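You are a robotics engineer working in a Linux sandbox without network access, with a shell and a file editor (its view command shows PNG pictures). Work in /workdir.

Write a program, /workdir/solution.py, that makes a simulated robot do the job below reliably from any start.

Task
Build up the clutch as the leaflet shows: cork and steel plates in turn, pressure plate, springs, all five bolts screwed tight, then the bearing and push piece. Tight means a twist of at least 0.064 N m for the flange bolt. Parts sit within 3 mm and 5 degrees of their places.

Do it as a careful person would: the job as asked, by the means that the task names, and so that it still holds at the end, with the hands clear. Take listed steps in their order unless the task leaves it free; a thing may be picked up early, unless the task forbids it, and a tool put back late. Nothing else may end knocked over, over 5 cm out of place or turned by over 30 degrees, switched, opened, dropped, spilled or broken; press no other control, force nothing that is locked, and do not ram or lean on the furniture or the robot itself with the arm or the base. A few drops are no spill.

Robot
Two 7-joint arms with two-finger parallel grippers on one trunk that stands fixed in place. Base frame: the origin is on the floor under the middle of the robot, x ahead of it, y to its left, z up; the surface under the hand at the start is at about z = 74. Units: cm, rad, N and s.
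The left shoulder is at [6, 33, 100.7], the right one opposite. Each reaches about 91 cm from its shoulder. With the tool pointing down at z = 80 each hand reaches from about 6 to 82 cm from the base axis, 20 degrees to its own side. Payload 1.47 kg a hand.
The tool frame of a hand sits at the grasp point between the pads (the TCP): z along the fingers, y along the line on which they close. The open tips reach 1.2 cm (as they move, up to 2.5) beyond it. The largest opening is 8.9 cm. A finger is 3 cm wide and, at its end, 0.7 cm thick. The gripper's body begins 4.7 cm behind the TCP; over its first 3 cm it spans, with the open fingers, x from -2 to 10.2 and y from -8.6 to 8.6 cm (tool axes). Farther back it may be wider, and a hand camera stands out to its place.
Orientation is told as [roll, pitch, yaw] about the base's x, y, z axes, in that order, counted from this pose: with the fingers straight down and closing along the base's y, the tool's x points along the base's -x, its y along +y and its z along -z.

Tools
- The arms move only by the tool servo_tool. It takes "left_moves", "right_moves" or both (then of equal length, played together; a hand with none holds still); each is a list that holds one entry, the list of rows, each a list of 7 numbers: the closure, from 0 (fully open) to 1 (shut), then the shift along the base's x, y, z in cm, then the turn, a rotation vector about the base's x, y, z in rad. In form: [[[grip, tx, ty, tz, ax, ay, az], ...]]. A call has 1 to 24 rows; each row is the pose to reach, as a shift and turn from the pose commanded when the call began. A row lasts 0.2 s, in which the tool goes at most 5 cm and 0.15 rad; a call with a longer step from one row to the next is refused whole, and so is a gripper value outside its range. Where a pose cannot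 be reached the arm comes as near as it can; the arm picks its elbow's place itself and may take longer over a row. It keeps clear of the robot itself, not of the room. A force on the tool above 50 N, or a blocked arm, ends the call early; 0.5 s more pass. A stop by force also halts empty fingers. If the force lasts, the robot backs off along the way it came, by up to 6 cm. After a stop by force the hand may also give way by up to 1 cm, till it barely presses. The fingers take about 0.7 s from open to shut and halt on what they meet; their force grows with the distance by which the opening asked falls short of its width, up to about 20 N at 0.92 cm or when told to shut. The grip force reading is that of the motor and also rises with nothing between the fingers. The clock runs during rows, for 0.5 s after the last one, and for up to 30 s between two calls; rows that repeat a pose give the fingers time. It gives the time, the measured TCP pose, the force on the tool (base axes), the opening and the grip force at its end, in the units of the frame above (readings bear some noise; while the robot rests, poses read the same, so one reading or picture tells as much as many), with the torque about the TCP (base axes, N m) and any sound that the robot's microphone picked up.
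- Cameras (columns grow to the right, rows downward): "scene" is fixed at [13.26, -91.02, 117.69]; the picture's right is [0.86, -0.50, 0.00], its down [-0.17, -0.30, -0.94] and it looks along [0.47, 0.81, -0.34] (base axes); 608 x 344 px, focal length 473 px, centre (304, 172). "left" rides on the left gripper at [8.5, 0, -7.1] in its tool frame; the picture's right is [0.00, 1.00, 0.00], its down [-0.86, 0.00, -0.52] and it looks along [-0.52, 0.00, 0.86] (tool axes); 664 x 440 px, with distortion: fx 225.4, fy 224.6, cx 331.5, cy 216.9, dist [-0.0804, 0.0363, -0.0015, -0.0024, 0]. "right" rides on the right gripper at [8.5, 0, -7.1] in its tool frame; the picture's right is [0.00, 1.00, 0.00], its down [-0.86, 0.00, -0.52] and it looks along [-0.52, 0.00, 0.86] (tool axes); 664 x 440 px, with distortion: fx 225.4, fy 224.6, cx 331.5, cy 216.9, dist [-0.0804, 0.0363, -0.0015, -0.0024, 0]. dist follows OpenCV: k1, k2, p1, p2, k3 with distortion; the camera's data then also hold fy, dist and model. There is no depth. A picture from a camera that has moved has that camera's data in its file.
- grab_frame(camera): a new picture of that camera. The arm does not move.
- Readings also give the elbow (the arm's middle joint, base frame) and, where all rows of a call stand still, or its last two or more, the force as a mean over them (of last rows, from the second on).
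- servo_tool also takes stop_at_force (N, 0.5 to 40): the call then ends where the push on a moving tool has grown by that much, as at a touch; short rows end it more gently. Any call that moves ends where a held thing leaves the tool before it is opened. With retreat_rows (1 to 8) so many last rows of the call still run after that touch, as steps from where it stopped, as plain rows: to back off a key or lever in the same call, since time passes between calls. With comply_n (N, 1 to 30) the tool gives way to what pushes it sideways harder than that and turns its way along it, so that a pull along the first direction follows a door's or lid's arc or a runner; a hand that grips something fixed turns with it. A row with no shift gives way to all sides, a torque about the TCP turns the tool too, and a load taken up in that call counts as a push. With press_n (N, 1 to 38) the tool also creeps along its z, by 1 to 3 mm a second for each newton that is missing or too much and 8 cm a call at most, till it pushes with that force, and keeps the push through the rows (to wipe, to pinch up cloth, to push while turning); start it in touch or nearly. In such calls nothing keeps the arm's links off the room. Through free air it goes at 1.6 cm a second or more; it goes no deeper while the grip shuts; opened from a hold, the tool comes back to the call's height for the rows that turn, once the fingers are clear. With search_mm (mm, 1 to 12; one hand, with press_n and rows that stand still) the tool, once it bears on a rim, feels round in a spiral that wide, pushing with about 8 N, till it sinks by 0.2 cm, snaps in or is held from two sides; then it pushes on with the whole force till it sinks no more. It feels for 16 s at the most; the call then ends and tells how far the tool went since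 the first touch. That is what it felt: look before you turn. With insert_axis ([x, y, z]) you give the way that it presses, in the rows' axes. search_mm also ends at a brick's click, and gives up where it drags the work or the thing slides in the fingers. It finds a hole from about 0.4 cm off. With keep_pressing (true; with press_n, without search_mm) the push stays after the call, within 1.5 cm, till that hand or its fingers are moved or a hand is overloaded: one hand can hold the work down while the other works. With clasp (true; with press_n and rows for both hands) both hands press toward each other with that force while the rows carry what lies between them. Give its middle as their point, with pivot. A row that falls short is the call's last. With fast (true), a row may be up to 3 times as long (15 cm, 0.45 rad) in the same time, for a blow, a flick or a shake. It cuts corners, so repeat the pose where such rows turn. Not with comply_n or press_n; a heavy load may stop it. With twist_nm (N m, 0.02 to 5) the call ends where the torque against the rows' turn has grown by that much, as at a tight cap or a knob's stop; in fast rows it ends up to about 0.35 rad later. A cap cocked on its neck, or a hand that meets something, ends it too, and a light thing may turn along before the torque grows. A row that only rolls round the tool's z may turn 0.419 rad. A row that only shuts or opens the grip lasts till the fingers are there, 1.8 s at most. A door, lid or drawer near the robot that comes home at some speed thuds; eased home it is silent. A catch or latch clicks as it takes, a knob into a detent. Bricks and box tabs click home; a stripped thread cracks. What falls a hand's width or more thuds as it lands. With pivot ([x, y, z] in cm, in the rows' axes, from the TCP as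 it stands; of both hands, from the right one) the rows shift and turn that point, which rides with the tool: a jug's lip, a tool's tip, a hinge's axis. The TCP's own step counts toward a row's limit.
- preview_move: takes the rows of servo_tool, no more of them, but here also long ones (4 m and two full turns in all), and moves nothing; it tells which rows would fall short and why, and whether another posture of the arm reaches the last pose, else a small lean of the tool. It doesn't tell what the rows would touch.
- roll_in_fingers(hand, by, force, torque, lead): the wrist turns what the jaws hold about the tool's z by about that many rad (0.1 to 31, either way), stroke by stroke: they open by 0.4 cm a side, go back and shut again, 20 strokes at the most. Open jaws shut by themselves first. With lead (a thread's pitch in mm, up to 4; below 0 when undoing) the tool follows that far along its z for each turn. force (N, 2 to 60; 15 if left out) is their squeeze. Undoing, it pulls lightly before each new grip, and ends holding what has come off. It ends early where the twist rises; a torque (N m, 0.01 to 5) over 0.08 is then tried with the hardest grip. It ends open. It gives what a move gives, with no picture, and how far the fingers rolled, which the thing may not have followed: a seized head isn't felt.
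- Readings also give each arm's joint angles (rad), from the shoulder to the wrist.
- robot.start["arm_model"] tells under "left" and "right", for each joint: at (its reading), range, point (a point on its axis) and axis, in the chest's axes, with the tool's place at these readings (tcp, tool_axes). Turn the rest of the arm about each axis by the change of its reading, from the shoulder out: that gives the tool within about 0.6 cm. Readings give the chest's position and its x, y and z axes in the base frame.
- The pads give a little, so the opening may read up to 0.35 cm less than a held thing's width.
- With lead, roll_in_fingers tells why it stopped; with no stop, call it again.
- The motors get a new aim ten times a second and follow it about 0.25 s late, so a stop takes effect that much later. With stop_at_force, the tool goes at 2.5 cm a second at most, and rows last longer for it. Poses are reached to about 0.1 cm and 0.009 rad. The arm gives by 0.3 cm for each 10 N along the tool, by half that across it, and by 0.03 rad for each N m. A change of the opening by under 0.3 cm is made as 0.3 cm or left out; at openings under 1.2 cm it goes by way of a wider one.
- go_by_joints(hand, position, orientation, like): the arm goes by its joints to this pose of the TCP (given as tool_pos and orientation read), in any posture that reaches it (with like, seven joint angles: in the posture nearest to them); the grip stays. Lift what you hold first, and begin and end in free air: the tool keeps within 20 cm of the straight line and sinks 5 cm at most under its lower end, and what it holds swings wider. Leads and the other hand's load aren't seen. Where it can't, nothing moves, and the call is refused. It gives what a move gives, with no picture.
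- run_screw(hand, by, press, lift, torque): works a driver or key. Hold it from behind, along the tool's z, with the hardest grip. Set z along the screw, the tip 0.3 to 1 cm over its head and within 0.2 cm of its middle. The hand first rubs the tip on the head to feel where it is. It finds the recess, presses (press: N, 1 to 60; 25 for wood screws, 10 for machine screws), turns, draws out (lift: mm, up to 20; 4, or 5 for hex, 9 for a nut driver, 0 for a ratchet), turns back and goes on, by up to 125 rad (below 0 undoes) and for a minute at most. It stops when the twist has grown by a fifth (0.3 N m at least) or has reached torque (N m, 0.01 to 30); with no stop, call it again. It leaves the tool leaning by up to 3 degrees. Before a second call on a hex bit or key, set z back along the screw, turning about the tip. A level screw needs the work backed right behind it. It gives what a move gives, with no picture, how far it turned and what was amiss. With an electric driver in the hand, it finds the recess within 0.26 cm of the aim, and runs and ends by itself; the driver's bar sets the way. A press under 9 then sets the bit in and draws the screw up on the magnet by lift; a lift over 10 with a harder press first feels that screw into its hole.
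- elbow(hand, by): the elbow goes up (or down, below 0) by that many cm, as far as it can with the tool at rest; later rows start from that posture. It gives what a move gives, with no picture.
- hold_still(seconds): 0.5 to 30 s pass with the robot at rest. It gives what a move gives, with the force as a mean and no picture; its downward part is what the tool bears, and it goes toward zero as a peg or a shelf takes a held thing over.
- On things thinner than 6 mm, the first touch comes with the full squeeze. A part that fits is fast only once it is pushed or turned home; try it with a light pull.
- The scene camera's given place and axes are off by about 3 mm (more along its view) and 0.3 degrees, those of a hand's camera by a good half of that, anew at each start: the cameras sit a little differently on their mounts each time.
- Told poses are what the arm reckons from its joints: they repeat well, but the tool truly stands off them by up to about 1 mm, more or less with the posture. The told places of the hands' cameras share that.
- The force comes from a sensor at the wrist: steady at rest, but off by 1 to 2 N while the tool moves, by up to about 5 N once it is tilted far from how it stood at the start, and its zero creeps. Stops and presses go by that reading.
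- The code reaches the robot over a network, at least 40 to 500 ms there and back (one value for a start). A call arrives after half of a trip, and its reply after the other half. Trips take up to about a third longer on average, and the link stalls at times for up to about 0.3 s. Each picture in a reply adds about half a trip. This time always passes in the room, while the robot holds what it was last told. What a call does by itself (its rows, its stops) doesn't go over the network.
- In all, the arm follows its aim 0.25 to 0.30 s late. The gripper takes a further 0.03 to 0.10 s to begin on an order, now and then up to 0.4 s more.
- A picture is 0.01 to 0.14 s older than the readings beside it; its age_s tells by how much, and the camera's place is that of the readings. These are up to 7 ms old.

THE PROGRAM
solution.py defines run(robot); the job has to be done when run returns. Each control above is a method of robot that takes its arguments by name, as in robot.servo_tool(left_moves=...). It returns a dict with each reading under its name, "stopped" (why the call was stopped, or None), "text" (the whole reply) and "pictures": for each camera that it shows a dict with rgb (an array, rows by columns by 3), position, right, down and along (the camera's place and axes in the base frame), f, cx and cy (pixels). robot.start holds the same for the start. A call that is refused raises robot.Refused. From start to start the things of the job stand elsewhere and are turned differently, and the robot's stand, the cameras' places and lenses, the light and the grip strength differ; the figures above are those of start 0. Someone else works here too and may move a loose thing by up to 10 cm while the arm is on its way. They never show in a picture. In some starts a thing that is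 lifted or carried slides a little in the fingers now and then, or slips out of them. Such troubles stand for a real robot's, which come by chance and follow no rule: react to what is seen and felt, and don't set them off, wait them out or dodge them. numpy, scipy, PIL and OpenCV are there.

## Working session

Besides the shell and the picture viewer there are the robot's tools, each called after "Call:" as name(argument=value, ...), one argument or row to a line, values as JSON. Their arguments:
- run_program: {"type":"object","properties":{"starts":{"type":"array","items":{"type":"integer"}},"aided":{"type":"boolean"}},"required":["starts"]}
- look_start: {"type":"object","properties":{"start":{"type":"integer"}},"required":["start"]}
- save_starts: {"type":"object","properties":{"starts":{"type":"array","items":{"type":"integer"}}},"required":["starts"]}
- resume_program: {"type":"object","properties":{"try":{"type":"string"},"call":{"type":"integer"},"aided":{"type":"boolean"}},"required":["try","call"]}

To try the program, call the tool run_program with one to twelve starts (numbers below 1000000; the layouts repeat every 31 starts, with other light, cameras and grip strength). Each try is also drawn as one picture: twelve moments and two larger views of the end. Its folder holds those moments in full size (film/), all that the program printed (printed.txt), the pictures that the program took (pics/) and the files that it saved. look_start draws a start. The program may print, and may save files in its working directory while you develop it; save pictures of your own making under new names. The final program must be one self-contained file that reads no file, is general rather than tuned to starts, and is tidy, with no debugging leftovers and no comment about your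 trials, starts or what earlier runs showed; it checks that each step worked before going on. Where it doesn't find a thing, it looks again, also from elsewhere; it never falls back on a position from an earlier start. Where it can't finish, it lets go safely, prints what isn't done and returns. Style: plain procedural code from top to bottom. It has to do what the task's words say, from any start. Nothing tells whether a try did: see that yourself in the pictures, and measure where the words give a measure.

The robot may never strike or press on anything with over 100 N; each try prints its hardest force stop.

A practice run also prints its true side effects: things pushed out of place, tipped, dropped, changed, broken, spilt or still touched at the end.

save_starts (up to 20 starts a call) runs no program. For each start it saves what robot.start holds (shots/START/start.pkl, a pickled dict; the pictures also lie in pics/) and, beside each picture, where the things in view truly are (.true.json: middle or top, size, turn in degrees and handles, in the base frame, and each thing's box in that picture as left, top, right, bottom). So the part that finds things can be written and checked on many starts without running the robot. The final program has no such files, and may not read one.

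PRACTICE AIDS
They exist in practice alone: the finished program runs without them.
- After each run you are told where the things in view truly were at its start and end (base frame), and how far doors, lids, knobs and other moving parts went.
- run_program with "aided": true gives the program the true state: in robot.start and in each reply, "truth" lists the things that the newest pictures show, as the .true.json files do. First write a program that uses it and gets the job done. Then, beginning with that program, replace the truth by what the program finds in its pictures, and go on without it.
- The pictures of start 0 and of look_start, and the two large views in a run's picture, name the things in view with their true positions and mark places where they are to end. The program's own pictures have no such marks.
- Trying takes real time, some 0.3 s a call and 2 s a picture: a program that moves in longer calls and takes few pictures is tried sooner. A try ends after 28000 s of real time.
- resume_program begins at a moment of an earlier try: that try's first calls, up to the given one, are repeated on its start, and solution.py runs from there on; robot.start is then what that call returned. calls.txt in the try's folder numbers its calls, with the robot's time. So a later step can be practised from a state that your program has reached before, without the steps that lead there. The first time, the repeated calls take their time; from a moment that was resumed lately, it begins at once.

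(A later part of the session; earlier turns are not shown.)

```bash
cd /workdir/dev; cat d_plan.py
```

```text
# ---------------------------------------------------------------- getting about

PARKED = {hand: (np.array([33., 44. * side, 97.]), turn_z(1.6 * side) @ POINTING_DOWN) for hand, side in SIDE.items()}


def box_points(box, spacing):
    steps = [np.linspace(low, high, int(np.ceil((high - low) / s)) + 1) for low, high, s in zip(box[::2], box[1::2], spacing)]
    return np.stack(np.meshgrid(*steps), -1).reshape(-1, 3)


@lru_cache
def hand_points(opening, width):
    """Points, in tool axes, that fill the room the hand takes while it closes from an opening to a width."""
    stroke = np.array([0, 0, (opening - width) / 2, 0, 0, 0])
    finger = np.vstack([box_points(box - stroke, spacing) for box, spacing in zip(FINGER_BOXES, ((.3, .25, .8), (.5, .45, .9), (.7, .7, 1)))])
    knuckles = opening / 2 + 4.3
    return np.vstack([on_finger(finger, -1, opening), on_finger(finger, 1, opening),
                      box_points((-2.2, 2.2, -knuckles, knuckles, -8, -4.7), (1.1, 1, 1.7)),
                      box_points((2, 11, -3, 3, -12, -6.2), (1.2, 1.2, 2)), box_points((-4.5, 4.5, -6.5, 6.5, -22, -7.7), (2, 2, 3))])


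def clearance(terrain, p, R, points):
    placed = points @ R.T + p
    return (placed[:, 2] - terrain[cell_of(placed)]).min()


def obstacles(without=None):
    return fixtures() + [part for part in world.parts if part is not without]


def as_held(held, p, R):
    """The held part as a thing in the room, with the tool at this pose."""
    part = thing(held.kind, p + R @ held.centre)
    set_attitude(part, R @ held.axes)
    return part


def check_hold(hand):
    held = world.held[hand]
    if held and gap(hand) < held.width * .55:
        world.held[hand] = None
        raise Setback(f'the {held.kind} slipped out')


def safe_heights(hand, path, opening):
    """How high the tool has to be at each pose of a path to pass over what is on the bench."""
    line = np.array([p for p, _ in path])
    if world.ground is None:
        return line[:, 2]
    terrain = cv2.dilate(heights(obstacles()), disc(1.2 / CELL))
    points = hand_points(round(opening, 1), 0)
    if world.held[hand]:
        points = np.vstack([points, *hulls(as_held(world.held[hand], np.zeros(3), np.eye(3)))])
    needed = np.array([p[2] + 1 - clearance(terrain, p, R, points) for p, R in path])
    way = np.cumsum([0] + [norm(level(q - p)) + 10 * angle_between(R, Q) for (p, R), (q, Q) in zip(path, path[1:])])
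    return np.maximum(line[:, 2], (needed - 1.2 * np.maximum(abs(way[:, None] - way) - 5, 0)).max(1))


def sweep(hand, p, R, opening):
    """Goes up, over and to just above a pose. False if the arm falls short of it."""
    held, (p0, R0) = world.held[hand], pose(hand)
    path = [(p0, R0), *swing_path(hand, p, R, 1 if held else 1.7)]
    safe = safe_heights(hand, path, max(gap(hand), opening))
    usual = posture(hand, p0, R0)
    contorted = usual is not None and abs(usual - joints(hand)).max() > .9
    path = [(level(q) + UP * (safe.max() + 4 if contorted else z), Q) for (q, Q), z in zip(path, safe)]
    if path[0][0][2] > p0[2] + .2:
        move(hand, path[0][0], step=3.)
        check_hold(hand)
    if not held:
        world.closure[hand] = closure_for(opening)
    if contorted: log('   contorted', hand, joints(hand), usual)  #D
    if not (contorted and go_by_joints(hand, *path[-1])):
        follow(hand, path[1:], fast=not held)
    check_hold(hand)
    return norm(pose(hand)[0] - path[-1][0]) < 1.5 and angle_between(pose(hand)[1], R) < .12


def travel(hand, p, R, opening=None, alone=True):
    """Takes a hand to a pose in free air, rising over whatever is on the way."""
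    if alone:
        park(OTHER[hand])
    opening = gap(hand) if opening is None else opening
    if not sweep(hand, p, R, opening):
        log('   fell short', hand, p, pose(hand)[0], joints(hand))  #D
        near = np.array([42., 20. * SIDE[hand], 100.])
        move(hand, pose(hand)[0] + 4 * UP - 3 * unit(level(pose(hand)[0] - shoulder(hand))))
        go_by_joints(hand, near, straight_down(hand, near))
        if not sweep(hand, p, R, opening):
            raise Setback('the arm found no way')
    if norm(pose(hand)[0] - p) > .3 or abs(gap(hand) - opening) > .3:
        move(hand, p, R, step=3.)
    check_hold(hand)
    if norm(pose(hand)[0] - p) > .6:
        raise Setback('the hand did not get there')


def park(hand):
    if norm(pose(hand)[0] - PARKED[hand][0]) > 3:
        travel(hand, *PARKED[hand], alone=False)


def look(hand):
    reply = world.robot.grab_frame(camera=hand)
    world.truth = reply.get('truth'); world.count += 1  #D
    world.meta.append(dict(hand=hand, pic={k: v for k, v in reply['pictures'][hand].items() if k != 'rgb'}, pose=pose(hand), gap=gap(hand), truth=world.truth, time=world.readings['time'], name=sys._getframe(1).f_code.co_name, held=world.held[hand] and dict(vars(world.held[hand])), correction=world.correction[hand], offset=world.offset[hand])); pickle.dump(world.meta, open('meta.pkl', 'wb'))  #D
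    return make_view(hand, reply['pictures'][hand], pose(hand), gap(hand))


def viewpoints(hand, target, without=None):
    """Two tool poses from which the camera sees a place from well apart, or as many as there are."""
    terrain = heights(obstacles(without))
    padded, bearing, options = cv2.dilate(terrain, disc(1.2 / CELL)), heading(target - shoulder(hand)), []
    for lean, yaw in product((0, .25, .5, .75), np.linspace(-2.6, 2.6, 11)):
        R = turn(-polar(bearing + PI / 2, lean)) @ turn_z(bearing + PI + yaw) @ POINTING_DOWN
        sight = R @ unit(CAMERA_LOOKS + [.07, 0, 0])
        lines = target + circle(1., 6, .3)[:, None] - np.arange(1.5, 12, .5)[:, None] * sight
        hidden = ((lines[..., 2] < terrain[cell_of(lines)]).any(1) | ~plain_behind(lines[:, 0], sight)).mean()
        for distance in (16, 19, 22, 26):
            p = target - distance * sight - R @ CAMERA_AT
            if clearance(padded, p, R, hand_points(3., 0)) > 1.2:
                if posture(hand, p, R) is not None:
                    edge_on = max(.6 - abs(sight @ without.axis), 0) if without and without.kind == 'bearing' else 0
                    options.append(Record(p=p, R=R, sight=sight, yaw=yaw, cost=distance / 30 + .3 * lean + 3 * hidden + 3 * edge_on
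                                          + .4 * np.sin(1.5 * yaw) * np.sin(2 * tries(target))))
                break
    pairs = list(combinations(options, 2)) or [(option, option) for option in options]
    if not pairs:
        return 99, []
    costs = [a.cost + b.cost + 2.5 * max(.9 - norm(a.sight - b.sight), 0) + .1 * abs(a.yaw - b.yaw) for a, b in pairs]
    now = joints(hand)[6]
    return min(costs), sorted(pairs[np.argmin(costs)], key=lambda o: abs(posture(hand, o.p, o.R)[6] - now))


def showing_place(hand, R):
    """A place of the tool, close to the basket, where its camera sees the held part against plain mat."""
    held, terrain = world.held[hand], heights(obstacles())
    busy = np.where(world.free_mat & (terrain == BENCH), 0, np.maximum(terrain, BENCH + .6))
    padded, sight, options = cv2.dilate(terrain, disc(1.2 / CELL)), R @ unit(held.centre - CAMERA_AT), []
    for centre in np.vstack([circle(radius, 18, 12.5) for radius in (9.5, 12, 15, 19)]) + world.basket.centre:
        lines = centre + np.r_[circle(2.4, 10), circle(1.2, 6)][:, None] + np.linspace(0, -12.5 / sight[2], 30)[:, None] * sight
        p = centre - R @ held.centre
        if clearance(padded, p, R, hand_points(3., 0)) > 1.2:
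            cost = 40 * (lines[..., 2] < busy[cell_of(lines)]).any(1).mean() + norm(centre - world.basket.centre) + .5 * norm(p - pose(hand)[0])
            options.append((cost, len(options), p))
    return next((p for *_, p in sorted(options) if reaches(hand, p, R, 3)), None)


def look_round(hand, spots):
    views = []
    for spot in spots:
        travel(hand, spot.p, spot.R, 3.)
        views.append(look(hand))
    return views


# ---------------------------------------------------------------- grips

# The width between the pads, and from where to where along the axis the finger tips may end, in a grip from above.
END_GRIP = {'spring': (1.5, .7, 1.05), 'bolt': (1.25, .22, .65), 'push piece': (1.6, .5, .8), 'bearing': (2.55, -.1, .2),
            'plate': (3.15, .7, 1.15)}
# The width between the pads, and how far behind the part's middle they begin, in a grip that leaves its top free.
SIDE_GRIP = {'spring': (1.5, -.1), 'bolt': (.55, .45), 'push piece': (.95, .35)}
# The height of a part's middle where it first can touch on its way in, and where it is to be let go.
ENTRY = {'cork': 80.9, 'steel': 80.8, 'plate': 84.25, 'spring': 84.25, 'bolt': 83.75, 'bearing': 82.8, 'push piece': 84.}
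SEATED = {'cork': 80.5, 'steel': 80.5, 'plate': 80.7, 'spring': 80.9, 'bolt': 83.3, 'bearing': 82.3, 'push piece': 82.8}
# The height of the highest thing over a seat once its part is home.
TOP = {'plate': 82.3, 'spring': 82.65, 'bolt': 83.85, 'bearing': 82.8, 'push piece': 84.}
LEANS = (0, *(sign * lean for lean in (.1, .2, .3, .4, .5, .62, .8, .95, 1.1) for sign in (-1, 1)))


def tool_axes(closing, lean):
    z = turn(closing * lean) @ -UP
    return np.stack([np.cross(closing, z), closing, z], -1)


def ring_grips(part):
    """Grips on a ring's wall: use, tool axes, place of the tips, width, how much higher they may be, and cost."""
    radius, width = (5.45, 1.8) if part.kind == 'cork' else (5.1, 1.6)
    tilt = turn_onto(UP, part.axis) if part.axis[2] < .99 else np.eye(3)
    for angle, lean, sign in product(np.arange(0, 2 * PI, PI / 45), (0, -.14, .14, -.28, .28), (-1, 1)):
        R = tilt @ tool_axes(sign * polar(angle), lean)
        tips = part.centre + turn_onto(UP, part.axis) @ (polar(angle, radius) + UP * (SHAPES[part.kind][0][1] - .35))
        if R[2, 2] < -.65:
            yield 'fit', R, tips, width, .6, 3 * abs(lean) + abs(R[2, 1])


def body_grips(part):
    """Grips across a whole part, in the same terms: from its top, from its side for passing it on, or anyhow."""
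    tilted = abs(part.axis[2]) < .99
    square = heading(part.axis) + PI / 2 if tilted else 0
    outline_points = np.vstack(hulls(part)) - part.centre
    for k, lean, offset in product(range(24), LEANS, (0, -.8, .8)):
        R = tool_axes(polar(square + k * PI / 12), lean)
        x, closing, z = R.T
        cost = 1.5 * abs(lean) + .6 * abs(offset)
        for axis in [part.axis, -part.axis][:1 + (part.kind in ('spring', 'bearing'))] if k % 12 == 0 or not tilted else ():
            slant = np.arccos(np.clip(-z @ axis, -1, 1))
            if slant < (.25 if part.kind == 'bolt' and tilted else .65):
                width, deepest, highest = END_GRIP[part.kind]
                deepest += {'bolt': .67, 'plate': 1.1 + abs(offset)}.get(part.kind, 0) * np.tan(slant)
                yield 'fit', R, part.centre + deepest * axis + offset * x, width, highest - deepest, cost + slant, axis
            elif part.kind in SIDE_GRIP and 1.5 < slant < 2.1 and x @ axis > 0 and offset == 0:
                width, edge = SIDE_GRIP[part.kind]
                tips = part.centre - (edge + .3) * axis / (x @ axis) - 1.2 * x + .42 * z
                yield 'pass', R, tips, width, .2, cost, axis
        if part.kind in SMALL:
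            low, high = (outline_points @ closing).min(), (outline_points @ closing).max()
            tips = part.centre + (low + high) / 2 * closing + .5 * z + offset * x + .6 * UP * max(part.axis[2], 0) * (part.kind in HEADED)
            spare = .38 if part.kind == 'spring' else .6
            yield 'rough', R, tips, high - low, spare, cost + 1 + abs(np.sin(k * PI / 6)) * tilted + (k % 12 == 6) * tilted * .4, part.axis


def possible_grips(part):
    """The grips for which the hand has room, cheapest first."""
    terrain = heights(obstacles(part))
    padded, grips = cv2.dilate(terrain, disc(.5 / CELL)), []
    for use, R, tips, width, spare, cost, *axis in (ring_grips if part.kind in RINGS else body_grips)(part):
        width = round(width, 1)
        p = tips - tip_reach(width) * R[:, 2]
        for slack in (1.3, .8, .55):
            opening = round(max(width + slack, 1.6), 1)
            rise = max(.08 - clearance(terrain, p, R, hand_points(opening, width)), 0)
            if rise <= spare:
                tight = clearance(padded, p + rise * UP, R, hand_points(opening, width)) < 0
                axes = attitude(part) if not axis or axis[0] @ part.axis > 0 else attitude(part) @ POINTING_DOWN
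                grips.append(Record(use=use, p=p + rise * UP, R=R, width=width, opening=opening, axes=axes, rise=rise,
                                    cost=cost + (6 if part.kind == 'steel' else 2) * rise + .5 * tight + 1.3 - slack + (slack < .6)))
                if not tight:
                    break
    return sorted(grips, key=lambda grip: grip.cost)


def hold_of(part, grip, p, R):
    """How a part sits in the fingers once they have closed on it at this pose."""
    centre, axes = R.T @ (part.centre - p), R.T @ grip.axes
    if part.kind not in RINGS and grip.use != 'rough':
        centre[1] = 0
        axes = turn_onto(axes[:, 2], unit(axes[:, 2] * [1, 0, 1])) @ axes
    return Record(kind=part.kind, centre=centre, axes=axes, width=grip.width)


def end_hold(kind):
    width, deepest, _ = END_GRIP[kind]
    return Record(kind=kind, centre=UP * (tip_reach(width) + deepest + .12), axes=POINTING_DOWN, width=width)


def reaches(hand, p, R, above):
    return posture(hand, p, R) is not None and posture(hand, p + above * UP, R) is not None


def seat_pose(hand, held, seat, wrist=0., firmly=.15):
    """The tool pose in which to let a held part go at its seat, or None. Wrist is the last joint's wished angle."""
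    count, options, terrain = REPEATS.get(held.kind, 18), [], world.seat_terrain
    points = hand_points(round(held.width + .7, 1), round(held.width, 1))
    for k in range(count):
        R = turn_z(world.basket.yaw + 2 * PI * k / count) @ held.axes.T
        p = level(seat) + UP * SEATED[held.kind] - R @ held.centre
        if held.kind in RINGS:
            off_gap = abs(wrap(heading(-R @ held.centre * [1, 1, 0] + tip_reach(held.width) * R[:, 2]) - world.basket.yaw - PI, 2 * PI / 5))
            short, cost = WALL_TOP - (points @ R[2] + p[2]).min(), off_gap + 30 * max(off_gap - .19, 0)
        else:
            short = cost = max(.1 - clearance(terrain, p, R, points), 0)
        p = p + short * UP
        if cost < {'bolt': .1, 'push piece': 1.}.get(held.kind, 2.4) and reaches(hand, p, R, 4):
            options.append((cost + firmly * abs(posture(hand, p, R)[6] - wrist), k, p, R))
    return min(options)[2:] if options else None


def clear_spot(kind):
    """The piece of mat with room for a part that is nearest to the middle in front of the robot."""
    room = cv2.distanceTransform((world.free_mat & (heights(obstacles()) == BENCH)).astype(np.uint8), cv2.DIST_L2, 5) * CELL
    points, needed = map_points(BENCH), 5.5 if kind in SMALL else 7.5
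    return points[np.unravel_index((norm(points - [42, 0, BENCH]) + 5 * np.maximum(needed - room, 0)).argmin(), room.shape)]


def rest_pose(hand, held, R0, spot, terrain):
    """The cost and the tool pose for setting a part down so that it is easier to take next time, or None."""
    axis = R0 @ held.axes[:, 2]
    upright = held.kind not in SIDE_GRIP or (held.kind != 'bolt' and axis[2] > .85)
    tilt = LYING_TILT.get(held.kind, 0) * (not upright)
    away = unit(level(axis if norm(level(axis)) > .1 else R0[:, 2] * axis[2] + .01 * R0[:, 0]))
    swing = turn_vector(turn_onto(axis, away * np.sin(tilt) + UP * np.cos(tilt)))
    swings = [share * swing for share in (1, .75, .5, .25, 0)] + [.4 * turn_vector(turn_onto(R0[:, 2], -UP))]
    points, options = hand_points(round(held.width + 1, 1), round(held.width, 1)), []
    for swing, yaw in product(swings, np.arange(13) * 2 * PI / 13 + .2):
        R = turn_z(yaw) @ turn(swing) @ R0
        if R[2, 2] < -.62:
            part = as_held(held, np.zeros(3), R)
            p = spot - level(part.centre) + UP * (.05 - lowest(SHAPES[held.kind], part.centre, part.axis))
            drop = max(.1 - clearance(terrain, p, R, points), 0)
            askew = abs(np.arccos(np.clip(part.axis[2], -1, 1)) - tilt)
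            facing = (held.kind in HEADED and not upright) * max(abs(heading(part.axis)) - 1.2, 0)
            options.append((2 * askew + 1.5 * drop + facing - .3 * R[0, 0] - .3 * R[0, 2], p + drop * UP, R))
    return next((option for option in sorted(options, key=lambda o: o[0]) if reaches(hand, *option[1:], 6)), None)


def plan_drag(part):
    """A hand, its pose with shut finger tips on a part's top, and the way to draw the part into the open; or None."""
    terrain, body = heights(obstacles(part)), np.vstack(hulls(part))
    room = cv2.distanceTransform(np.uint8(terrain < body[:, 2].min() + .45), cv2.DIST_L2, 5) * CELL
    spine = part.centre + np.array([[-1], [0], [1]]) * part.axis * SHAPES[part.kind][0][2] * .7
    top = level(body[body[:, 2] > body[:, 2].max() - .15].mean(0)) + UP * body[:, 2].max()
    ways = []
    for way in np.r_[circle(2, 16), circle(3.5, 16)]:
        space = np.minimum([room[cell_of(spine + share * way)].min() for share in (0, .25, .5, .75, 1)], 3)
        if space.min() > min(space[0], .8) - .2:
            ways.append((.1 * norm(level(part.centre + way) - [45, 0, 0]) - space.mean() + .2 * np.sin(tries(part.centre) * heading(way)), way))
    for _, way in sorted(ways, key=lambda way: way[0])[:6]:
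        for lean, k, offset in product((0, -.3, .3, -.62, .62, -.95, .95, -1.1, 1.1), (0, 6, 1, 7, 5, 11, 2, 8, 4, 10, 3, 9), (0, -1, 1)):
            R = tool_axes(polar(heading(way) + PI / 2 + k * PI / 6), lean)
            p = top - R @ [1.3 * offset, 0, tip_reach(0)]
            if lean and offset * R[2, 0] >= 0:
                continue
            if all(clearance(terrain, p + share * way, R, hand_points(0, 0)) > -.1 for share in (0, .5, 1)):
                for hand in sorted(SIDE, key=lambda hand: norm(shoulder(hand) - p)):
                    if reaches(hand, p, R, 6) and reaches(hand, p + way, R, 6):
                        return hand, p, R, way


def plan_grip(part, seat):
    """The hand and the grip for a part: straight to its seat, else by way of the other hand, else to set it down."""
    world.seat_terrain = heights(fixtures())
    choices = []
    for grip, hand in product(possible_grips(part), SIDE):
        if SIDE[hand] * grip.p[1] > -24 and norm(grip.p - 20 * grip.R[:, 2] - shoulder(hand)) < 73:
            failed = sum(norm(grip.p - p) < 3 and angle_between(grip.R, R) < .6 for p, R in world.failed_grips)
            away = min(norm(pose(hand)[0] - grip.p) / 40, .4) + .12 * angle_between(pose(hand)[1], grip.R)
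            choices.append((grip.cost + failed + away + max(norm(grip.p - shoulder(hand)) - 68, 0) / 20, hand, grip))
    choices.sort(key=lambda choice: choice[0])

    def reachable(uses, most):
        found = 0
        for cost, hand, grip in choices:
            if found < most and grip.use in uses and reaches(hand, grip.p, grip.R, 7):
                found += 1
                yield cost, hand, grip

    if seat is not None:
        for cost, hand, grip in reachable(['fit'], 150):
            if cost < 4.5 and seat_pose(hand, hold_of(part, grip, grip.p, grip.R), seat):
                return hand, grip, 'seat'
        for cost, hand, grip in reachable(['pass'], 40):
            if cost < 4.5 and seat_pose(OTHER[hand], end_hold(part.kind), seat):
                return hand, grip, 'pass'
    spot, terrain, plans = clear_spot(part.kind), heights(obstacles(part)), []
    for cost, hand, grip in reachable(['fit', 'pass', 'rough'], 60):
        rest = rest_pose(hand, hold_of(part, grip, grip.p, grip.R), grip.R, spot, terrain)
        if rest:
            plans.append((cost + rest[0], hand, grip))
    return (*min(plans, key=lambda plan: plan[0])[1:], 'rest') if plans else None
```

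```bash
cd /workdir/dev; sed -n 1,330p e_job.py
```

```text
# ---------------------------------------------------------------- taking stock

def truth_of(kind, p):  #D
    names = {'cork': 'cork', 'steel': 'steel', 'plate': 'pressure', 'spring': 'spring', 'bolt': 'bolt', 'bearing': 'bearing', 'push piece': 'push'}  #D
    found = [t for t in world.truth or [] if names[kind] in t['name'] and norm(np.array(t['centre']) - p) < 3]  #D
    t = found and min(found, key=lambda t: norm(np.array(t['centre']) - p))  #D
    return 'TRUTH %s yaw %d tilt %d' % (np.round(np.array(t['centre']) - p, 2).tolist(), t['yaw'], t['tilt']) if t else ''  #D
def tell(what, part):  #D
    log(what, part.kind, part.centre, 'tilt %d yaw %d fit %.2f pic %d' % (np.degrees(np.arccos(min(part.axis[2], 1))), np.degrees(part.yaw), part.fit, world.count), truth_of(part.kind, part.centre))  #D
def survey_views(middle):
    """Pictures from above the bench; their places vary from round to round."""
    views, shift = [], 3.5 * polar(2.4 * world.surveys) * (world.surveys > 0)
    world.surveys += 1
    for hand in sorted(SIDE, key=lambda hand: -norm(pose(hand)[0] - PARKED[hand][0])):
        for x, y, facing in ((-24, 36, -1.5), (-14, 40, 0), (-2, 40, 0), (9, 40, 0), (9, 13, 0), (-2, 13, 0), (-14, 13, 0), (-24, 14, -1.5)):
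            for yaw, inward in product((0, .6, -.6, 1.2), (0, .25)):
                R = turn_z(PI + (facing + yaw) * SIDE[hand]) @ turn([0, .547 + .2 * (x > 0), 0]) @ POINTING_DOWN
                p = np.array([middle[0] + x * (1 - inward), middle[1] * .6 + y * SIDE[hand], 103]) + shift - R @ CAMERA_AT
                if posture(hand, p, R) is not None:
                    travel(hand, p, R, 2.8)
                    views.append(look(hand))
                    break
    return views


def map_bench(views):
    flat = find_flat(views)
    rings = [part for part in flat if part.kind in RINGS]
    places = rings + [rack for rack in world.racks if all(norm(level(rack.centre - ring.centre)) > 4 for ring in rings)]
    racks = [find_rack(views_of(views, level(place.centre) + WOOD_TOP * UP, 3), place, flat) for place in places]
    world.racks = [rack for rack in racks if rack]
    map_ground(views, flat)
    world.parts = flat


def missing(kind):
    """Whether fewer loose parts of a kind are known for sure than the job still needs."""
    return sum(part.kind == kind and (part.fit > .7 or tries(part.centre) < 2) for part in world.parts) < world.to_fit.count(kind)


def search_plate():
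    """The loose small parts that lie on the fitted pressure plate."""
    middle = level(world.basket.centre) + UP * PLATE_TOP
    hand = nearest_hand(middle + 8 * UP)
    views = look_round(hand, viewpoints(hand, middle + polar(2.4 * world.surveys, 2))[1])
    found = find_small(views, obstacles(), points_round(middle)) if views else []
    seats = np.vstack([posts(), middle])
    for part in found: tell(' on plate', part)  #D
    return [part for part in found if part.fit > .55 and on_basket(part) and (part.axis[2] < .9 or norm(level(seats - part.centre)).min() > .6)]


def survey(views=None):
    """Looks over the whole bench and lists the loose parts anew."""
    views = views or survey_views(world.basket.centre)
    map_bench(views)
    for kind in filter(missing, REPEATS):
        fallen = find_fallen(views, kind, world.parts)
        if fallen: tell(' fallen', fallen)  #D
        world.parts += [fallen] if fallen else []
    small = find_small(views, obstacles(), map_points(BENCH))
    small = [part for part in small if part.fit > .5 + .1 * max(abs(part.centre[1] - world.basket.centre[1]) - 50, 0)]
    world.parts = sort_out(world.parts + small, weed=True)
    if 'plate' not in world.to_fit and missing(world.to_fit[0]) and world.surveys % 3 == 0:
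        world.parts = sort_out(world.parts + search_plate(), weed=True)
    world.stale = False
    log('SURVEY', 'pic', world.count, *['%s%s' % (part.kind[:3], np.round(part.centre[:2]).astype(int).tolist()) for part in world.parts], 'MISSING', [k for k in set(world.to_fit) if missing(k)])  #D


def get_bearings():
    """Finds the basket, calibrates both hand cameras on its posts and takes stock."""
    first = [make_view(hand, world.robot.start['pictures'][hand], pose(hand), gap(hand)) for hand in SIDE if not world.surveys]
    basket = world.basket or (find_basket(first) if first else None)
    for hand in SIDE:
        if not go_by_joints(hand, PARKED[hand][0] + 2 * UP, PARKED[hand][1]):
            park(hand)
    views = survey_views(basket.centre if basket else np.array([60., 0, 0]))
    world.basket = find_basket(views)
    if not world.basket:
        raise Setback('the clutch basket is not to be seen')
    map_bench(views)
    centres = {}
    for hand in ('right', 'left'):
        near = views_of([view for view in views if view.hand == hand], posts().mean(0), 2)
        if not calibrate(hand, look_round(hand, viewpoints(hand, posts().mean(0))[1]) + near):
            world.tried_at.append(('basket', world.basket.centre))
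            raise Setback('the posts are not to be made out')
        centres[hand] = world.basket.centre.copy()
    world.basket.centre = (centres['left'] + centres['right']) / 2
    world.offset = {hand: centre - world.basket.centre for hand, centre in centres.items()}
    for view in views:
        aim(view, world.correction[view.hand])
    survey(views)
    return True


def forget(part):
    world.parts = [other for other in world.parts if other is not part]


def inspect(part, hand):
    """Looks closely at a small part and at what lies round it. Returns the part as it is now, and the pictures."""
    cost, spots = viewpoints(hand, part.centre, part)
    if cost > 2.6:
        other_cost, other_spots = viewpoints(OTHER[hand], part.centre, part)
        if other_cost < cost - .5:
            hand, spots = OTHER[hand], other_spots
    views = look_round(hand, spots)
    if not views:
        raise Setback(f'the {part.kind} cannot be seen closely')
    world.parts = [other for other in world.parts if other.kind not in SMALL or norm(other.centre - part.centre) > 3]
    found = find_small(views, obstacles(), points_round(part.centre))
    world.parts = sort_out(world.parts + [other for other in found if other.fit > .55])
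    alike = [other for other in world.parts if other.kind == part.kind and norm(other.centre - part.centre) < 3]
    if not alike:
        log('   not found; saw', [(o.kind, o.centre.round(1).tolist(), round(o.fit, 2)) for o in found], 'pic', world.count)  #D
        raise Setback(f'the {part.kind} is not where it was')
    return min(alike, key=lambda other: norm(other.centre - part.centre)), views


def look_again(hand, part, views):
    """Refines a part's place with one more picture; it must still be there."""
    views.append(look(hand))
    before = part.centre
    if part.kind in SMALL:
        others = obstacles(part)
        fit_small(views, part, others)
        bundles, spacing = rays_round(views[-1:], part, others)
        shape = SHAPES[part.kind][:-1] if socketed(part) else SHAPES[part.kind]
        common, area = overlap(bundles, spacing, shape, part.centre, part.axis)
        there = part.fit > .45 and (area < 1 or common > .35)
        log('   last view', area, common)  #D
    else:
        there = fit_flat(views[-1:], part, [other for other in obstacles(part) if not on_basket(part, 13) or other.kind in SMALL]).fit > .6
    tell(' hover', part)  #D
    if not there or norm(part.centre - before) > 1.5:
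        raise Setback(f'the {part.kind} has moved')


# ---------------------------------------------------------------- handling

def lower(hand, p, R, step=.2, force=3):
    """Goes gently to a pose; returns how far short of it a touch stopped the hand."""
    stopped = move(hand, p, R, step=step, stop_at_force=force)['stopped']
    check_hold(hand)
    return float(norm(pose(hand)[0] - p)) if stopped else 0.


def let_go(hand, by=.8):
    held, world.held[hand] = world.held[hand], None
    move(hand, opening=max(gap(hand) + by, 1.6), rest=1)
    return held


def approach(part, seat):
    """Looks at a part and hovers over it, ready to grip. Returns the part as it is now, and the plan if there is one."""
    views, plan = [], plan_grip(part, seat)
    if part.kind in SMALL:
        part, views = inspect(part, plan[0] if plan else 'left' if part.centre[1] > 0 else 'right')
        tell(' seen', part)  #D
        plan = plan_grip(part, seat)
    for looks in range(4):
        if not plan:
            break
        hand, grip, _ = plan
        hover = grip.p + UP * (1.3 + max(np.vstack(hulls(part))[:, 2].max() - grip.p[2] + tip_reach(grip.width), 0) + 1.5 * norm(grip.R[:2, 2]))
        if looks and views[-1].hand == hand and norm(pose(hand)[0] - hover) < 1.2 and angle_between(pose(hand)[1], grip.R) < .3:
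            break
        travel(hand, hover, grip.R, grip.opening)
        if looks < 3:
            look_again(hand, part, views)
            plan = plan_grip(part, seat)
    return part, plan


def take(part, hand, grip):
    """Goes down, grips a part and lifts it."""
    log(' grip', hand, grip.use, 'lean %.2f cost %.1f open %.1f rise %.2f' % (np.arccos(-grip.R[2, 2]), grip.cost, grip.opening, grip.rise), grip.p)  #D
    world.failed_grips.append((grip.p, grip.R))
    ring = part.kind in RINGS
    near = grip.p - grip.R[:, 2] * ring
    move(hand, level(near) + UP * max(pose(hand)[0][2] - .8, grip.p[2] + 1), grip.R, grip.opening)
    settle(hand, level(near) + UP * pose(hand)[0][2], grip.R, .07)
    if ring and norm(grip.R[:2, 2]) > .3:
        lower(hand, near, grip.R, .3)
    flush = ring and grip.rise > .15
    short = lower(hand, grip.p - .4 * UP * flush, grip.R, .3 - .15 * flush) - .4 * flush
    p, R = pose(hand)
    if short < .3:
        move(hand, opening=0, **(dict(press_n=5, rest=5) if flush else {}))
    log(' shut', 'short', short, 'gap', gap(hand), 'of', grip.width, pose(hand)[0] - grip.p, world.readings[hand + '_contact_force'])  #D
    least, most = (.4, grip.width + .45) if grip.use == 'rough' else (1, 2.25) if ring else grip.width + np.array([-.25, .25])
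    if short >= .3 or not least < gap(hand) < most:
        move(hand, opening=grip.opening)
        move(hand, pose(hand)[0] + 3 * UP)
        raise Setback(f'the grip on the {part.kind} failed')
    forget(part)
    world.held[hand] = hold_of(part, grip, p, R)
    world.held[hand].width = gap(hand)
    move(hand, p + 3.5 * UP, R, step=.7)
    check_hold(hand)
    world.failed_grips.pop()


def drag(part):
    """Draws a small part that lies a little way toward more room, by pressing on its top. False if that cannot be done."""
    lying = part.kind == 'bearing' or (part.kind in SMALL and abs(part.axis[2]) < .9)
    plan = plan_drag(part) if lying else None
    if plan:
        hand, p, R, way = plan
        log(' drag', hand, p, 'lean %.2f' % np.arccos(-R[2, 2]), way)  #D
        travel(hand, p + 2 * UP, R, 0)
        settle(hand, p + UP, R, .1)
        lower(hand, p - .4 * UP, R, .15, 2.5)
        move(hand, pose(hand)[0] + way, R, step=.25, press_n=2, insert_axis=[0, 0, -1])
        log('  dragged', pose(hand)[0] - p)  #D
        move(hand, pose(hand)[0] + 3.5 * UP, step=1.)
        part.centre = part.centre + .6 * way
    return bool(plan)


def pick(part, seat):
    """Takes a part up, or else a neighbour that leaves no room for that. Returns the hand and what it is to do next."""
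    for _ in range(4):
        world.tried_at.append((part.kind, part.centre))
        part, plan = approach(part, seat)
        near = [other for other in world.parts if other.kind in SMALL and 0 < norm(other.centre - part.centre) < 9]
        stuck = tries(part.centre) % 4 == 3 if plan else tries(part.centre) % 3 or not near
        if stuck and drag(part):
            continue
        if plan:
            take(part, *plan[:2])
            world.tried_at.pop()
            return plan[0], plan[2]
        if not near:
            break
        part, seat = min(near, key=lambda other: tries(other.centre) + norm(other.centre - part.centre) / 9), None
    raise Setback(f'there is no room to grip the {part.kind}')


def match_held(view, part):
    """Fits a small part that is held by its top to its silhouette; it may have slid or swung between the pads."""
    (p, R), start, axis = view.tool, part.centre, part.axis
    tips = tip_reach(world.held[view.hand].width)
    lever = (p + R[:, 2] * (tips - .3) - start) @ axis
    if part.kind == 'spring':
        shade = np.zeros_like(view.free)
        paint_hull(view, shade, corners((-1.5, .6, -1.2, 1.2, -2, tips)) @ R.T + p)
        view = Record(**{**vars(view), 'free': view.free * (1 - shade)})
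    bundles, spacing = rays_round([view], part, obstacles())

    def prior(centres, axes):
        return np.hstack([(centres + lever * axes - start - lever * axis) @ R * [3, 15, 10], (axes - axis) @ R * [3, 30, 3]])

    part.fit = 0.
    if len(bundles[0].rays) >= 150:
        swings = np.array([turn(R[:, 1] * angle) @ axis for angle in (0, -.3, .3, -.6, .6)])
        _, part.centre, axis_found, part.fit, _ = match_silhouettes(bundles, spacing, SHAPES[part.kind], start, swings, prior)
        set_attitude(part, turn_onto(axis, axis_found) @ attitude(part))


def measure_hold(view):
    """Corrects, from a picture of the hand's camera, how its part sits in the fingers. False if that is not made out."""
    held, (p, R) = world.held[view.hand], view.tool
    part = as_held(held, p, R)
    tell('  expected', part)  #D
    if held.kind in SMALL:
        match_held(view, part)
    else:
        fit_flat([view], part)
    tell('  measured', part)  #D
    centre, axes = R.T @ (part.centre - p), R.T @ attitude(part)
    trusted = part.fit > .62
    if held.kind == 'bolt':
        centre[0] -= np.clip((centre[0] - held.centre[0]) / 2, -.1, .1)
    elif held.kind in SMALL:
        # The grip tells the place of these better than a picture does, unless they have plainly moved.
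        foot = min(low for _, low, _ in SHAPES[held.kind])
        trusted = part.fit > .75 and norm(centre - held.centre + foot * (axes - held.axes)[:, 2]) > .5
        log('   moved', trusted)  #D
    if trusted:
        held.centre, held.axes = centre, axes
    return trusted


def pass_over(giver):
    """Hands a part that is held by its side to the other hand, which takes it by its top."""
    held, taker, meeting = world.held[giver], OTHER[giver], np.array([41., 0., 90.])
    half = np.arccos(-held.axes[2, 2]) / 2
    giving, taking = (np.array([0, -SIDE[hand] * np.sin(half), -np.cos(half)]) for hand in (giver, taker))
    R, Q = frame(-taking, giving), frame([1, 0, 0], taking)
    travel(giver, meeting - R @ held.centre, R)
    settle(giver, meeting - R @ held.centre, R, .08)
    wanted = end_hold(held.kind)
    p = as_held(held, *pose(giver)).centre - Q @ wanted.centre
    try:
        travel(taker, p - 5 * taking, Q, wanted.width + 1.4, alone=False)
        move(taker, p - 1.6 * taking, Q, step=1.5)
        settle(taker, p - 1.6 * taking, Q, .07)
        short = lower(taker, p, Q, .3, 4)
        wanted.centre = pose(taker)[1].T @ (as_held(held, *pose(giver)).centre - pose(taker)[0]) * [1, 0, 1]
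        move(taker, opening=0)
        log(' pass', 'short', short, pose(taker)[0] - p, 'gap', gap(taker), world.readings[taker + '_contact_force'])  #D
        if short > .4 or abs(gap(taker) - wanted.width) > .3:
            move(taker, opening=wanted.width + 1.4)
            raise Setback(f'the {held.kind} was not taken over')
        world.held[taker] = wanted
        let_go(giver, 1.4)
    finally:
        leaver = giver if world.held[taker] else taker
        move(leaver, pose(leaver)[0] - 6 * pose(leaver)[1][:, 2], step=1.5)
        park(leaver)
    check_hold(taker)
    return taker


def set_down(hand):
    """Lays the held part on free mat where both hands reach it."""
    held = world.held[hand]
    spot = clear_spot(held.kind)
    rest = rest_pose(hand, held, pose(hand)[1], spot, heights(obstacles()))
    _, p, R = rest or (0, spot + UP * (tip_reach(held.width) + 1), straight_down(hand, spot))
    travel(hand, p + 2 * UP, R)
    lower(hand, p - .1 * UP, R, .25)
    part = as_held(let_go(hand, 1.4), *pose(hand))
    part.centre[2] += BENCH - lowest(SHAPES[part.kind], part.centre, part.axis)
    part.rivals = {part.kind: part}
    move(hand, pose(hand)[0] + 4 * UP, step=1.5)
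    world.parts.append(part)
```

```bash
cd /workdir/dev; sed -n 331,640p e_job.py
```

```text
    log(' set down', part.kind, part.centre, part.axis)  #D


def empty_hands():
    for hand in SIDE:
        if world.held[hand] and gap(hand) < world.held[hand].width * .55:
            world.held[hand] = None
        if world.held[hand]:
            move(hand, pose(hand)[0] + 3 * UP, step=1.5)
            set_down(hand)


# ---------------------------------------------------------------- putting parts in

def seat_offset(view, part):
    """Where this picture shows the basket, against where it is thought to be."""
    view.free = view.free * (1 - painted(view, [part] + [other for other in world.fitted if other.kind == 'bolt'], .1))
    numbers, places = sight_posts(view, .3)
    shift = np.median(places - posts()[numbers], 0) if len(numbers) > 1 else np.zeros(3)
    log('  posts', numbers, shift)  #D
    return shift * (norm(shift) < .25)


def poke(hand, p, R, start, force):
    """Lowers the tool straight down from a height toward p; returns where a touch or the end of the way finds it."""
    if pose(hand)[0][2] < start - .1:
        move(hand, level(pose(hand)[0]) + UP * start)
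    settle(hand, level(p) + UP * start, R, .04)
    lower(hand, p, R, .15, force)
    return pose(hand)[0]


def feel_in(hand, p, R, entry):
    """Lowers a part to p. While it stops at the height where it would enter, tries the likeliest place not yet tried."""
    held, play = world.held[hand], 2.5 if world.held[hand].kind == 'plate' else 1
    if held.kind == 'bolt':
        rim = poke(hand, p + .36 * R[:, 1] - .3 * UP, R, entry + .7, 2.5)[2]
        log('  rim', rim - entry)  #D
        if rim < entry - .3:
            rim = max(rim, poke(hand, p - .36 * R[:, 1] - .3 * UP, R, entry + .7, 2.5)[2])
        if rim > entry + .6:
            return False
        sight = R @ (held.centre + [0, 0, 1.1] - CAMERA_AT)
        p, entry = level(p + sight / sight[2] * (rim - entry)) + UP * (rim - .6), rim
    offsets = play * np.dstack([*np.mgrid[-.5:.51:.02, -.5:.51:.02], np.zeros((51, 51))])
    odds = (1 + ((offsets @ R[:, :2] / [.17, .13] / play) ** 2).sum(2)) ** -2.5
    for _ in range(12):
        offset = offsets[np.unravel_index(cv2.GaussianBlur(odds, (0, 0), 2.5).argmax(), odds.shape)]
        reached = poke(hand, p + offset, R, entry + .45, 6)
        log('  feel', (reached - p) @ R[:, :2], 'depth', entry - reached[2], world.readings[hand + '_contact_force'])  #D
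        if reached[2] < entry - min(.6, .42 * (entry - p[2])):
            return True
        if held.kind == 'bolt' and reached[2] > entry + .15:
            p, entry = p + UP * (reached[2] - entry), reached[2]
        odds *= np.where(norm(offsets - level(reached - p)) < .09 * play, .03, 1) * np.where(norm(offsets - offset) < .06 * play, .4, 1)
    return False


def thread_on(hand, p, R, entry):
    """Lowers a spring over its post and into the plate's cup, feeling round where it is stopped."""
    poke(hand, p, R, entry + .6, 8)
    for _ in range(2):
        log('  thread', (pose(hand)[0] - p) @ R[:, :2], 'depth', entry - pose(hand)[0][2], 'of', entry - p[2])  #D
        if pose(hand)[0][2] > p[2] + .25:
            move(hand, rest=4, press_n=5, search_mm=3, insert_axis=[0, 0, -1])
            check_hold(hand)
    return entry - pose(hand)[0][2] > min(2.1, entry - p[2] - .3) and norm(level(pose(hand)[0] - p)) < .75


def aim_at(hand, seat, firmly):
    """The pose in which to let the held part go, the tool's height at its entry, and a place above that."""
    held = world.held[hand]
    found = seat_pose(hand, held, seat, joints(hand)[6] * (held.kind != 'bolt' or firmly), 3 if firmly else .15)
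    if not found:
        raise Setback(f'the {held.kind} is held askew')
    p, R = found
    entry = ENTRY[held.kind] - (R @ held.centre)[2]
    return p, R, entry, level(p) + UP * (max(entry, p[2]) + (3 if held.kind in RINGS else 1.3))


def seat_part(hand, seat):
    """Brings the held part over its seat, puts it in and lets go."""
    held = world.held[hand]
    for _ in range(1 if held.kind == 'spring' else 3):
        R = aim_at(hand, seat, False)[1]
        place = showing_place(hand, R) if held.kind in SMALL else None
        if place is not None:
            travel(hand, place, R)
        measure_hold(look(hand))
        p, R, entry, hover = aim_at(hand, seat, held.kind in SMALL)
        travel(hand, hover, R)
        view = look(hand)
        if held.kind not in SMALL and not measure_hold(view):
            move(hand, hover + 4 * UP - 4 * R[:, 0], R)
            measure_hold(look(hand))
        p, R, entry, hover = aim_at(hand, seat, True)
        p = p + seat_offset(view, as_held(held, *view.tool))
        if angle_between(pose(hand)[1], R) > .25 or norm(pose(hand)[0] - hover) > 2:
            travel(hand, hover, R)
        log(' seat', hand, p, 'entry', entry, 'lean %.2f q7 %.1f' % (np.arccos(-R[2, 2]), joints(hand)[6]))  #D
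        if p[2] > entry - .15 or held.kind in RINGS:
            settle(hand, p + UP, R)
            done = lower(hand, p - .15 * UP * (held.kind in RINGS), R, .15, 2.5) < .9
            log('  lowered', pose(hand)[0] - p)  #D
        else:
            done = (thread_on if held.kind == 'spring' else feel_in)(hand, p, R, entry)
        if done:
            let_go(hand, .7)
            world.placed = True
        move(hand, level(pose(hand)[0]) + UP * max(pose(hand)[0][2] + 3.5 * done, hover[2]), step=1.2)
        if done:
            return
    raise Setback(f'the {held.kind} does not go in')


def nearest_hand(p):
    """The hand that is closest to a place over the basket, of those that reach it pointing down."""
    return min(SIDE, key=lambda hand: norm(pose(hand)[0] - p) + 99 * (not reaches(hand, p, straight_down(hand, p), 4)))


def look_into_basket():
    middle = world.basket.centre + 6.5 * UP
    hand = nearest_hand(middle + 8 * UP)
    R = straight_down(hand, middle) @ turn([0, .3, 0])
    travel(hand, middle - R @ (17 * CAMERA_LOOKS + CAMERA_AT), R, WIDEST)
    return look(hand)


def work_down(ring, turned):
    """Turns and centres a ring that hangs on the basket's rim with both finger tips, so that it drops."""
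    p = level(ring.centre) + UP * (WALL_TOP - .7 + tip_reach(WIDEST))
    hand = nearest_hand(p)
    R = turn_z(turned) @ straight_down(hand, p)
    travel(hand, p + 2.5 * UP, R, WIDEST)
    settle(hand, p + 1.8 * UP, R)
    lower(hand, p, R, .15, 2.5)
    p, shift = pose(hand)[0], level(world.basket.centre - ring.centre)
    angle = wrap(world.basket.yaw - ring.yaw, 2 * PI / REPEATS[ring.kind]) * (2.2 if ring.kind == 'cork' else 1)
    steps = [(p + min(2 * s, 1) * shift, turn_z(s * angle) @ R) for s in np.linspace(0, 1, 11)[1:]]
    steps += [(p + shift + polar(1.5 * s, .1), turn_z(angle + .15 * np.sin(s)) @ R) for s in np.linspace(0, 2 * PI, 13)[1:]]
    follow(hand, steps, press_n=2)
    move(hand, level(pose(hand)[0]) + UP * (p[2] + 2.5), step=1.)


def ring_seated(kind):
    """Whether a ring of this kind lies on top of the stack; one that hangs on the rim is helped down."""
    for turned in (0, 1.1, -1.1, .5):
        view = look_into_basket()
        ring = fit_flat([view], thing(kind, level(world.basket.centre) + UP * (ENTRY[kind] - .3)))
        tell(' rim', ring)  #D
        if ring.fit < .66 or ring.centre[2] < 79.8:
            wall = circle(5.3, 48, 79.5 - .25 * (sum(other in RINGS for other in world.to_fit) - 1)) + level(world.basket.centre)
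            brown = np.mean(sample(cv2.add(view.share['wood'], view.share['red']), project(view, wall)) > 100)
            log('  brown', brown)  #D
            return (brown > .25) == (kind == 'cork')
        if norm(level(ring.centre - world.basket.centre)) > .9 or (kind == 'cork' and turned < 0):
            return False
        work_down(ring, turned)
    raise Setback(f'the {kind} plate hangs on the rim')


def feel_top(kind, seat):
    """Touches a seat from above with shut fingers. Returns the hand, and how much higher than a fitted part it is met."""
    p = level(seat) + UP * (TOP[kind] + tip_reach(0))
    hand = nearest_hand(p)
    R = straight_down(hand, p)
    travel(hand, p + UP * (4.5 if kind == 'plate' else 2.2), R, 0)
    settle(hand, level(p) + UP * pose(hand)[0][2], R, .1)
    lower(hand, p - .6 * UP, R, .25, 2.5)
    log('  top', kind, pose(hand)[0] - p)  #D
    return hand, pose(hand)[0][2] - p[2]


def tighten(hand, seat, high):
    """Screws the bolt in a post's bore further in; True once the twist has risen to that of a tight bolt."""
    p = level(seat) + UP * (TOP['bolt'] + high - .78 + tip_reach(1.2))
    R = straight_down(hand, p)
    move(hand, p + 1.6 * UP, R, 2.4, rest=2)
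    settle(hand, p + 1.2 * UP, R)
    stopped = lower(hand, p, R) > .3 or call('roll_in_fingers', hand=hand, by=31, lead=1., torque=.1)['stopped']
    log('  rolled', [l[:200] for l in world.readings['text'].split('\n') if 'roll' in l], pose(hand)[0] - p, gap(hand))  #D
    world.closure[hand] = closure_for(gap(hand))
    move(hand, pose(hand)[0] + 3 * UP, step=1.5)
    return 'twist' in str(stopped)


def seated(kind, seat):
    """Whether a part is home in its seat. One that is nearly there is helped in, and a bolt is screwed tight."""
    if kind in RINGS:
        home, world.placed = ring_seated(kind), False
        return home
    tight = kind != 'bolt'
    for _ in range(7 if kind == 'bolt' else 4):
        hand, high = feel_top(kind, seat)
        if high > .27 and kind != 'bolt':
            move(hand, rest=4, press_n=5, search_mm=3, insert_axis=[0, 0, -1])
        move(hand, pose(hand)[0] + 2.5 * UP, step=1.5)
        if high < -.36 or (high < .27 and tight) or (kind == 'bolt' and high > 1.1):
            break
        if kind == 'bolt':
            tight = tighten(hand, seat, high)
    world.placed = kind == 'bolt' and -.36 < high < 1.1
    if not (-.36 < high < .27 and tight):
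        return False
    if kind == 'spring':
        view = look(hand)
        coils = level(seat) + np.r_[circle(.7, 12, 82.3), circle(.7, 12, 81.7)]
        log('  blue', sample(view.share['blue'], project(view, coils)).mean() / 255)  #D
        return sample(view.share['blue'], project(view, coils)).mean() > 80
    return True


# ---------------------------------------------------------------- the job

def lying_on(ring):
    """A small part that would be lifted with a ring or the plate, or None."""
    inner, outer = (0, 5.8) if ring.kind == 'plate' else (4.5, 6.05)
    for part in world.parts:
        if part.kind in SMALL and (part.fit > .7 or tries(part.centre) < 2):
            points = (np.vstack([*hulls(part), part.centre]) - ring.centre) @ attitude(ring)
            if ((norm(points[:, :2]) > inner) & (norm(points[:, :2]) < outer) & (points[:, 2] > 0)).any():
                return part


def choose(kind):
    """The loose part of a kind that is in the way on the basket, or else promises the least trouble; or None."""
    def trouble(part):
        if kind in SMALL:
            awkward = 1 - abs(part.axis[2]) - 2 * on_basket(part)
        else:
            awkward = bool(lying_on(part)) - 9 * on_basket(part, 12.5)
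        return tries(part.centre) + norm(part.centre - world.basket.centre) / 100 + (1 - part.fit) * 4 + awkward
    return min((part for part in world.parts if part.kind == kind), key=trouble, default=None)


def attempt(kind, seat):
    """One go at a step; True once the part is found to be home."""
    empty_hands()
    if world.stale:
        survey()
    if not world.placed and missing(kind) and seated(kind, seat):
        return True
    if not world.placed:
        part = choose(kind)
        if not part:
            raise Setback(f'no {kind} is to be seen')
        log('TRY', kind, part.centre, tries(part.centre))  #D
        in_the_way = lying_on(part) if kind not in SMALL else None
        hand, purpose = pick(in_the_way or part, None if in_the_way else seat)
        if purpose == 'rest':
            set_down(hand)
            return False
        seat_part(pass_over(hand) if purpose == 'pass' else hand, seat)
    if not seated(kind, seat):
        raise Setback(f'the {kind} is not in its seat')
    return True


def persist(step, *arguments, times=20):
    """Repeats a step till it has worked; after a setback the bench is looked over anew."""
    for _ in range(times):
        if step is not withdraw and (world.readings['time'] > LIMIT or CRASHES[0] > 3): return False  #D
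        try:
            if step(*arguments):
                return True
        except (Setback, world.robot.Refused) as setback:
            print('Setback:', setback)
            log('SETBACK', setback)  #D
            world.stale = True
        except Exception:  #D
            import traceback; log('CRASH', traceback.format_exc()); world.stale = True; CRASHES[0] += 1  #D
    return False


def withdraw():
    empty_hands()
    for hand in SIDE:
        park(hand)
    return True


def run(robot):
    vars(world).update(
        robot=robot, readings=dict(robot.start), arms=robot.start['arm_model'], chest=np.array(robot.start['chest position']),
        closure=dict.fromkeys(SIDE, 0.), held=dict.fromkeys(SIDE), correction=dict.fromkeys(SIDE, np.zeros(6)),
        mat_colour=dict.fromkeys(SIDE, (-.32, -.12, 80)), offset=dict.fromkeys(SIDE, np.zeros(3)), basket=None, ground=None,
        mat=False, free_mat=None, bench=None, seat_terrain=None, boards=[], racks=[],
        parts=[], fitted=[], failed_grips=[], tried_at=[], surveys=0, stale=True, placed=False,
        to_fit=['cork', 'steel'] * 3 + ['cork', 'plate'] + ['spring'] * 5 + ['bolt'] * 5 + ['bearing', 'push piece'])
    world.meta, world.count, world.truth = [], 0, None  #D
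    if persist(get_bearings, times=4):
        while world.to_fit:
            kind = world.to_fit[0]
            seat = posts()[5 - world.to_fit.count(kind)] if kind in ('spring', 'bolt') else world.basket.centre
            log('== STEP', 20 - len(world.to_fit), kind)  #D
            open('state_%d.pkl' % (20 - len(world.to_fit)), 'wb').write(zlib.compress(pickle.dumps({'at': world.readings['time'], **{k: v for k, v in vars(world).items() if k not in ('robot', 'readings', 'meta', 'count', 'results', 'candidates')}})))  #D
            if not persist(attempt, kind, seat):
                break
            if kind not in RINGS:
                world.fitted.append(thing(kind, level(seat) + UP * (82.75 if kind == 'bolt' else SEATED[kind]), yaw=world.basket.yaw))
            world.to_fit.pop(0)
            world.placed = False
            world.stale |= kind == 'plate'
    persist(withdraw, times=3)
    print('Not done: ' + ', '.join(world.to_fit) if world.to_fit else 'The clutch is built up.')
```

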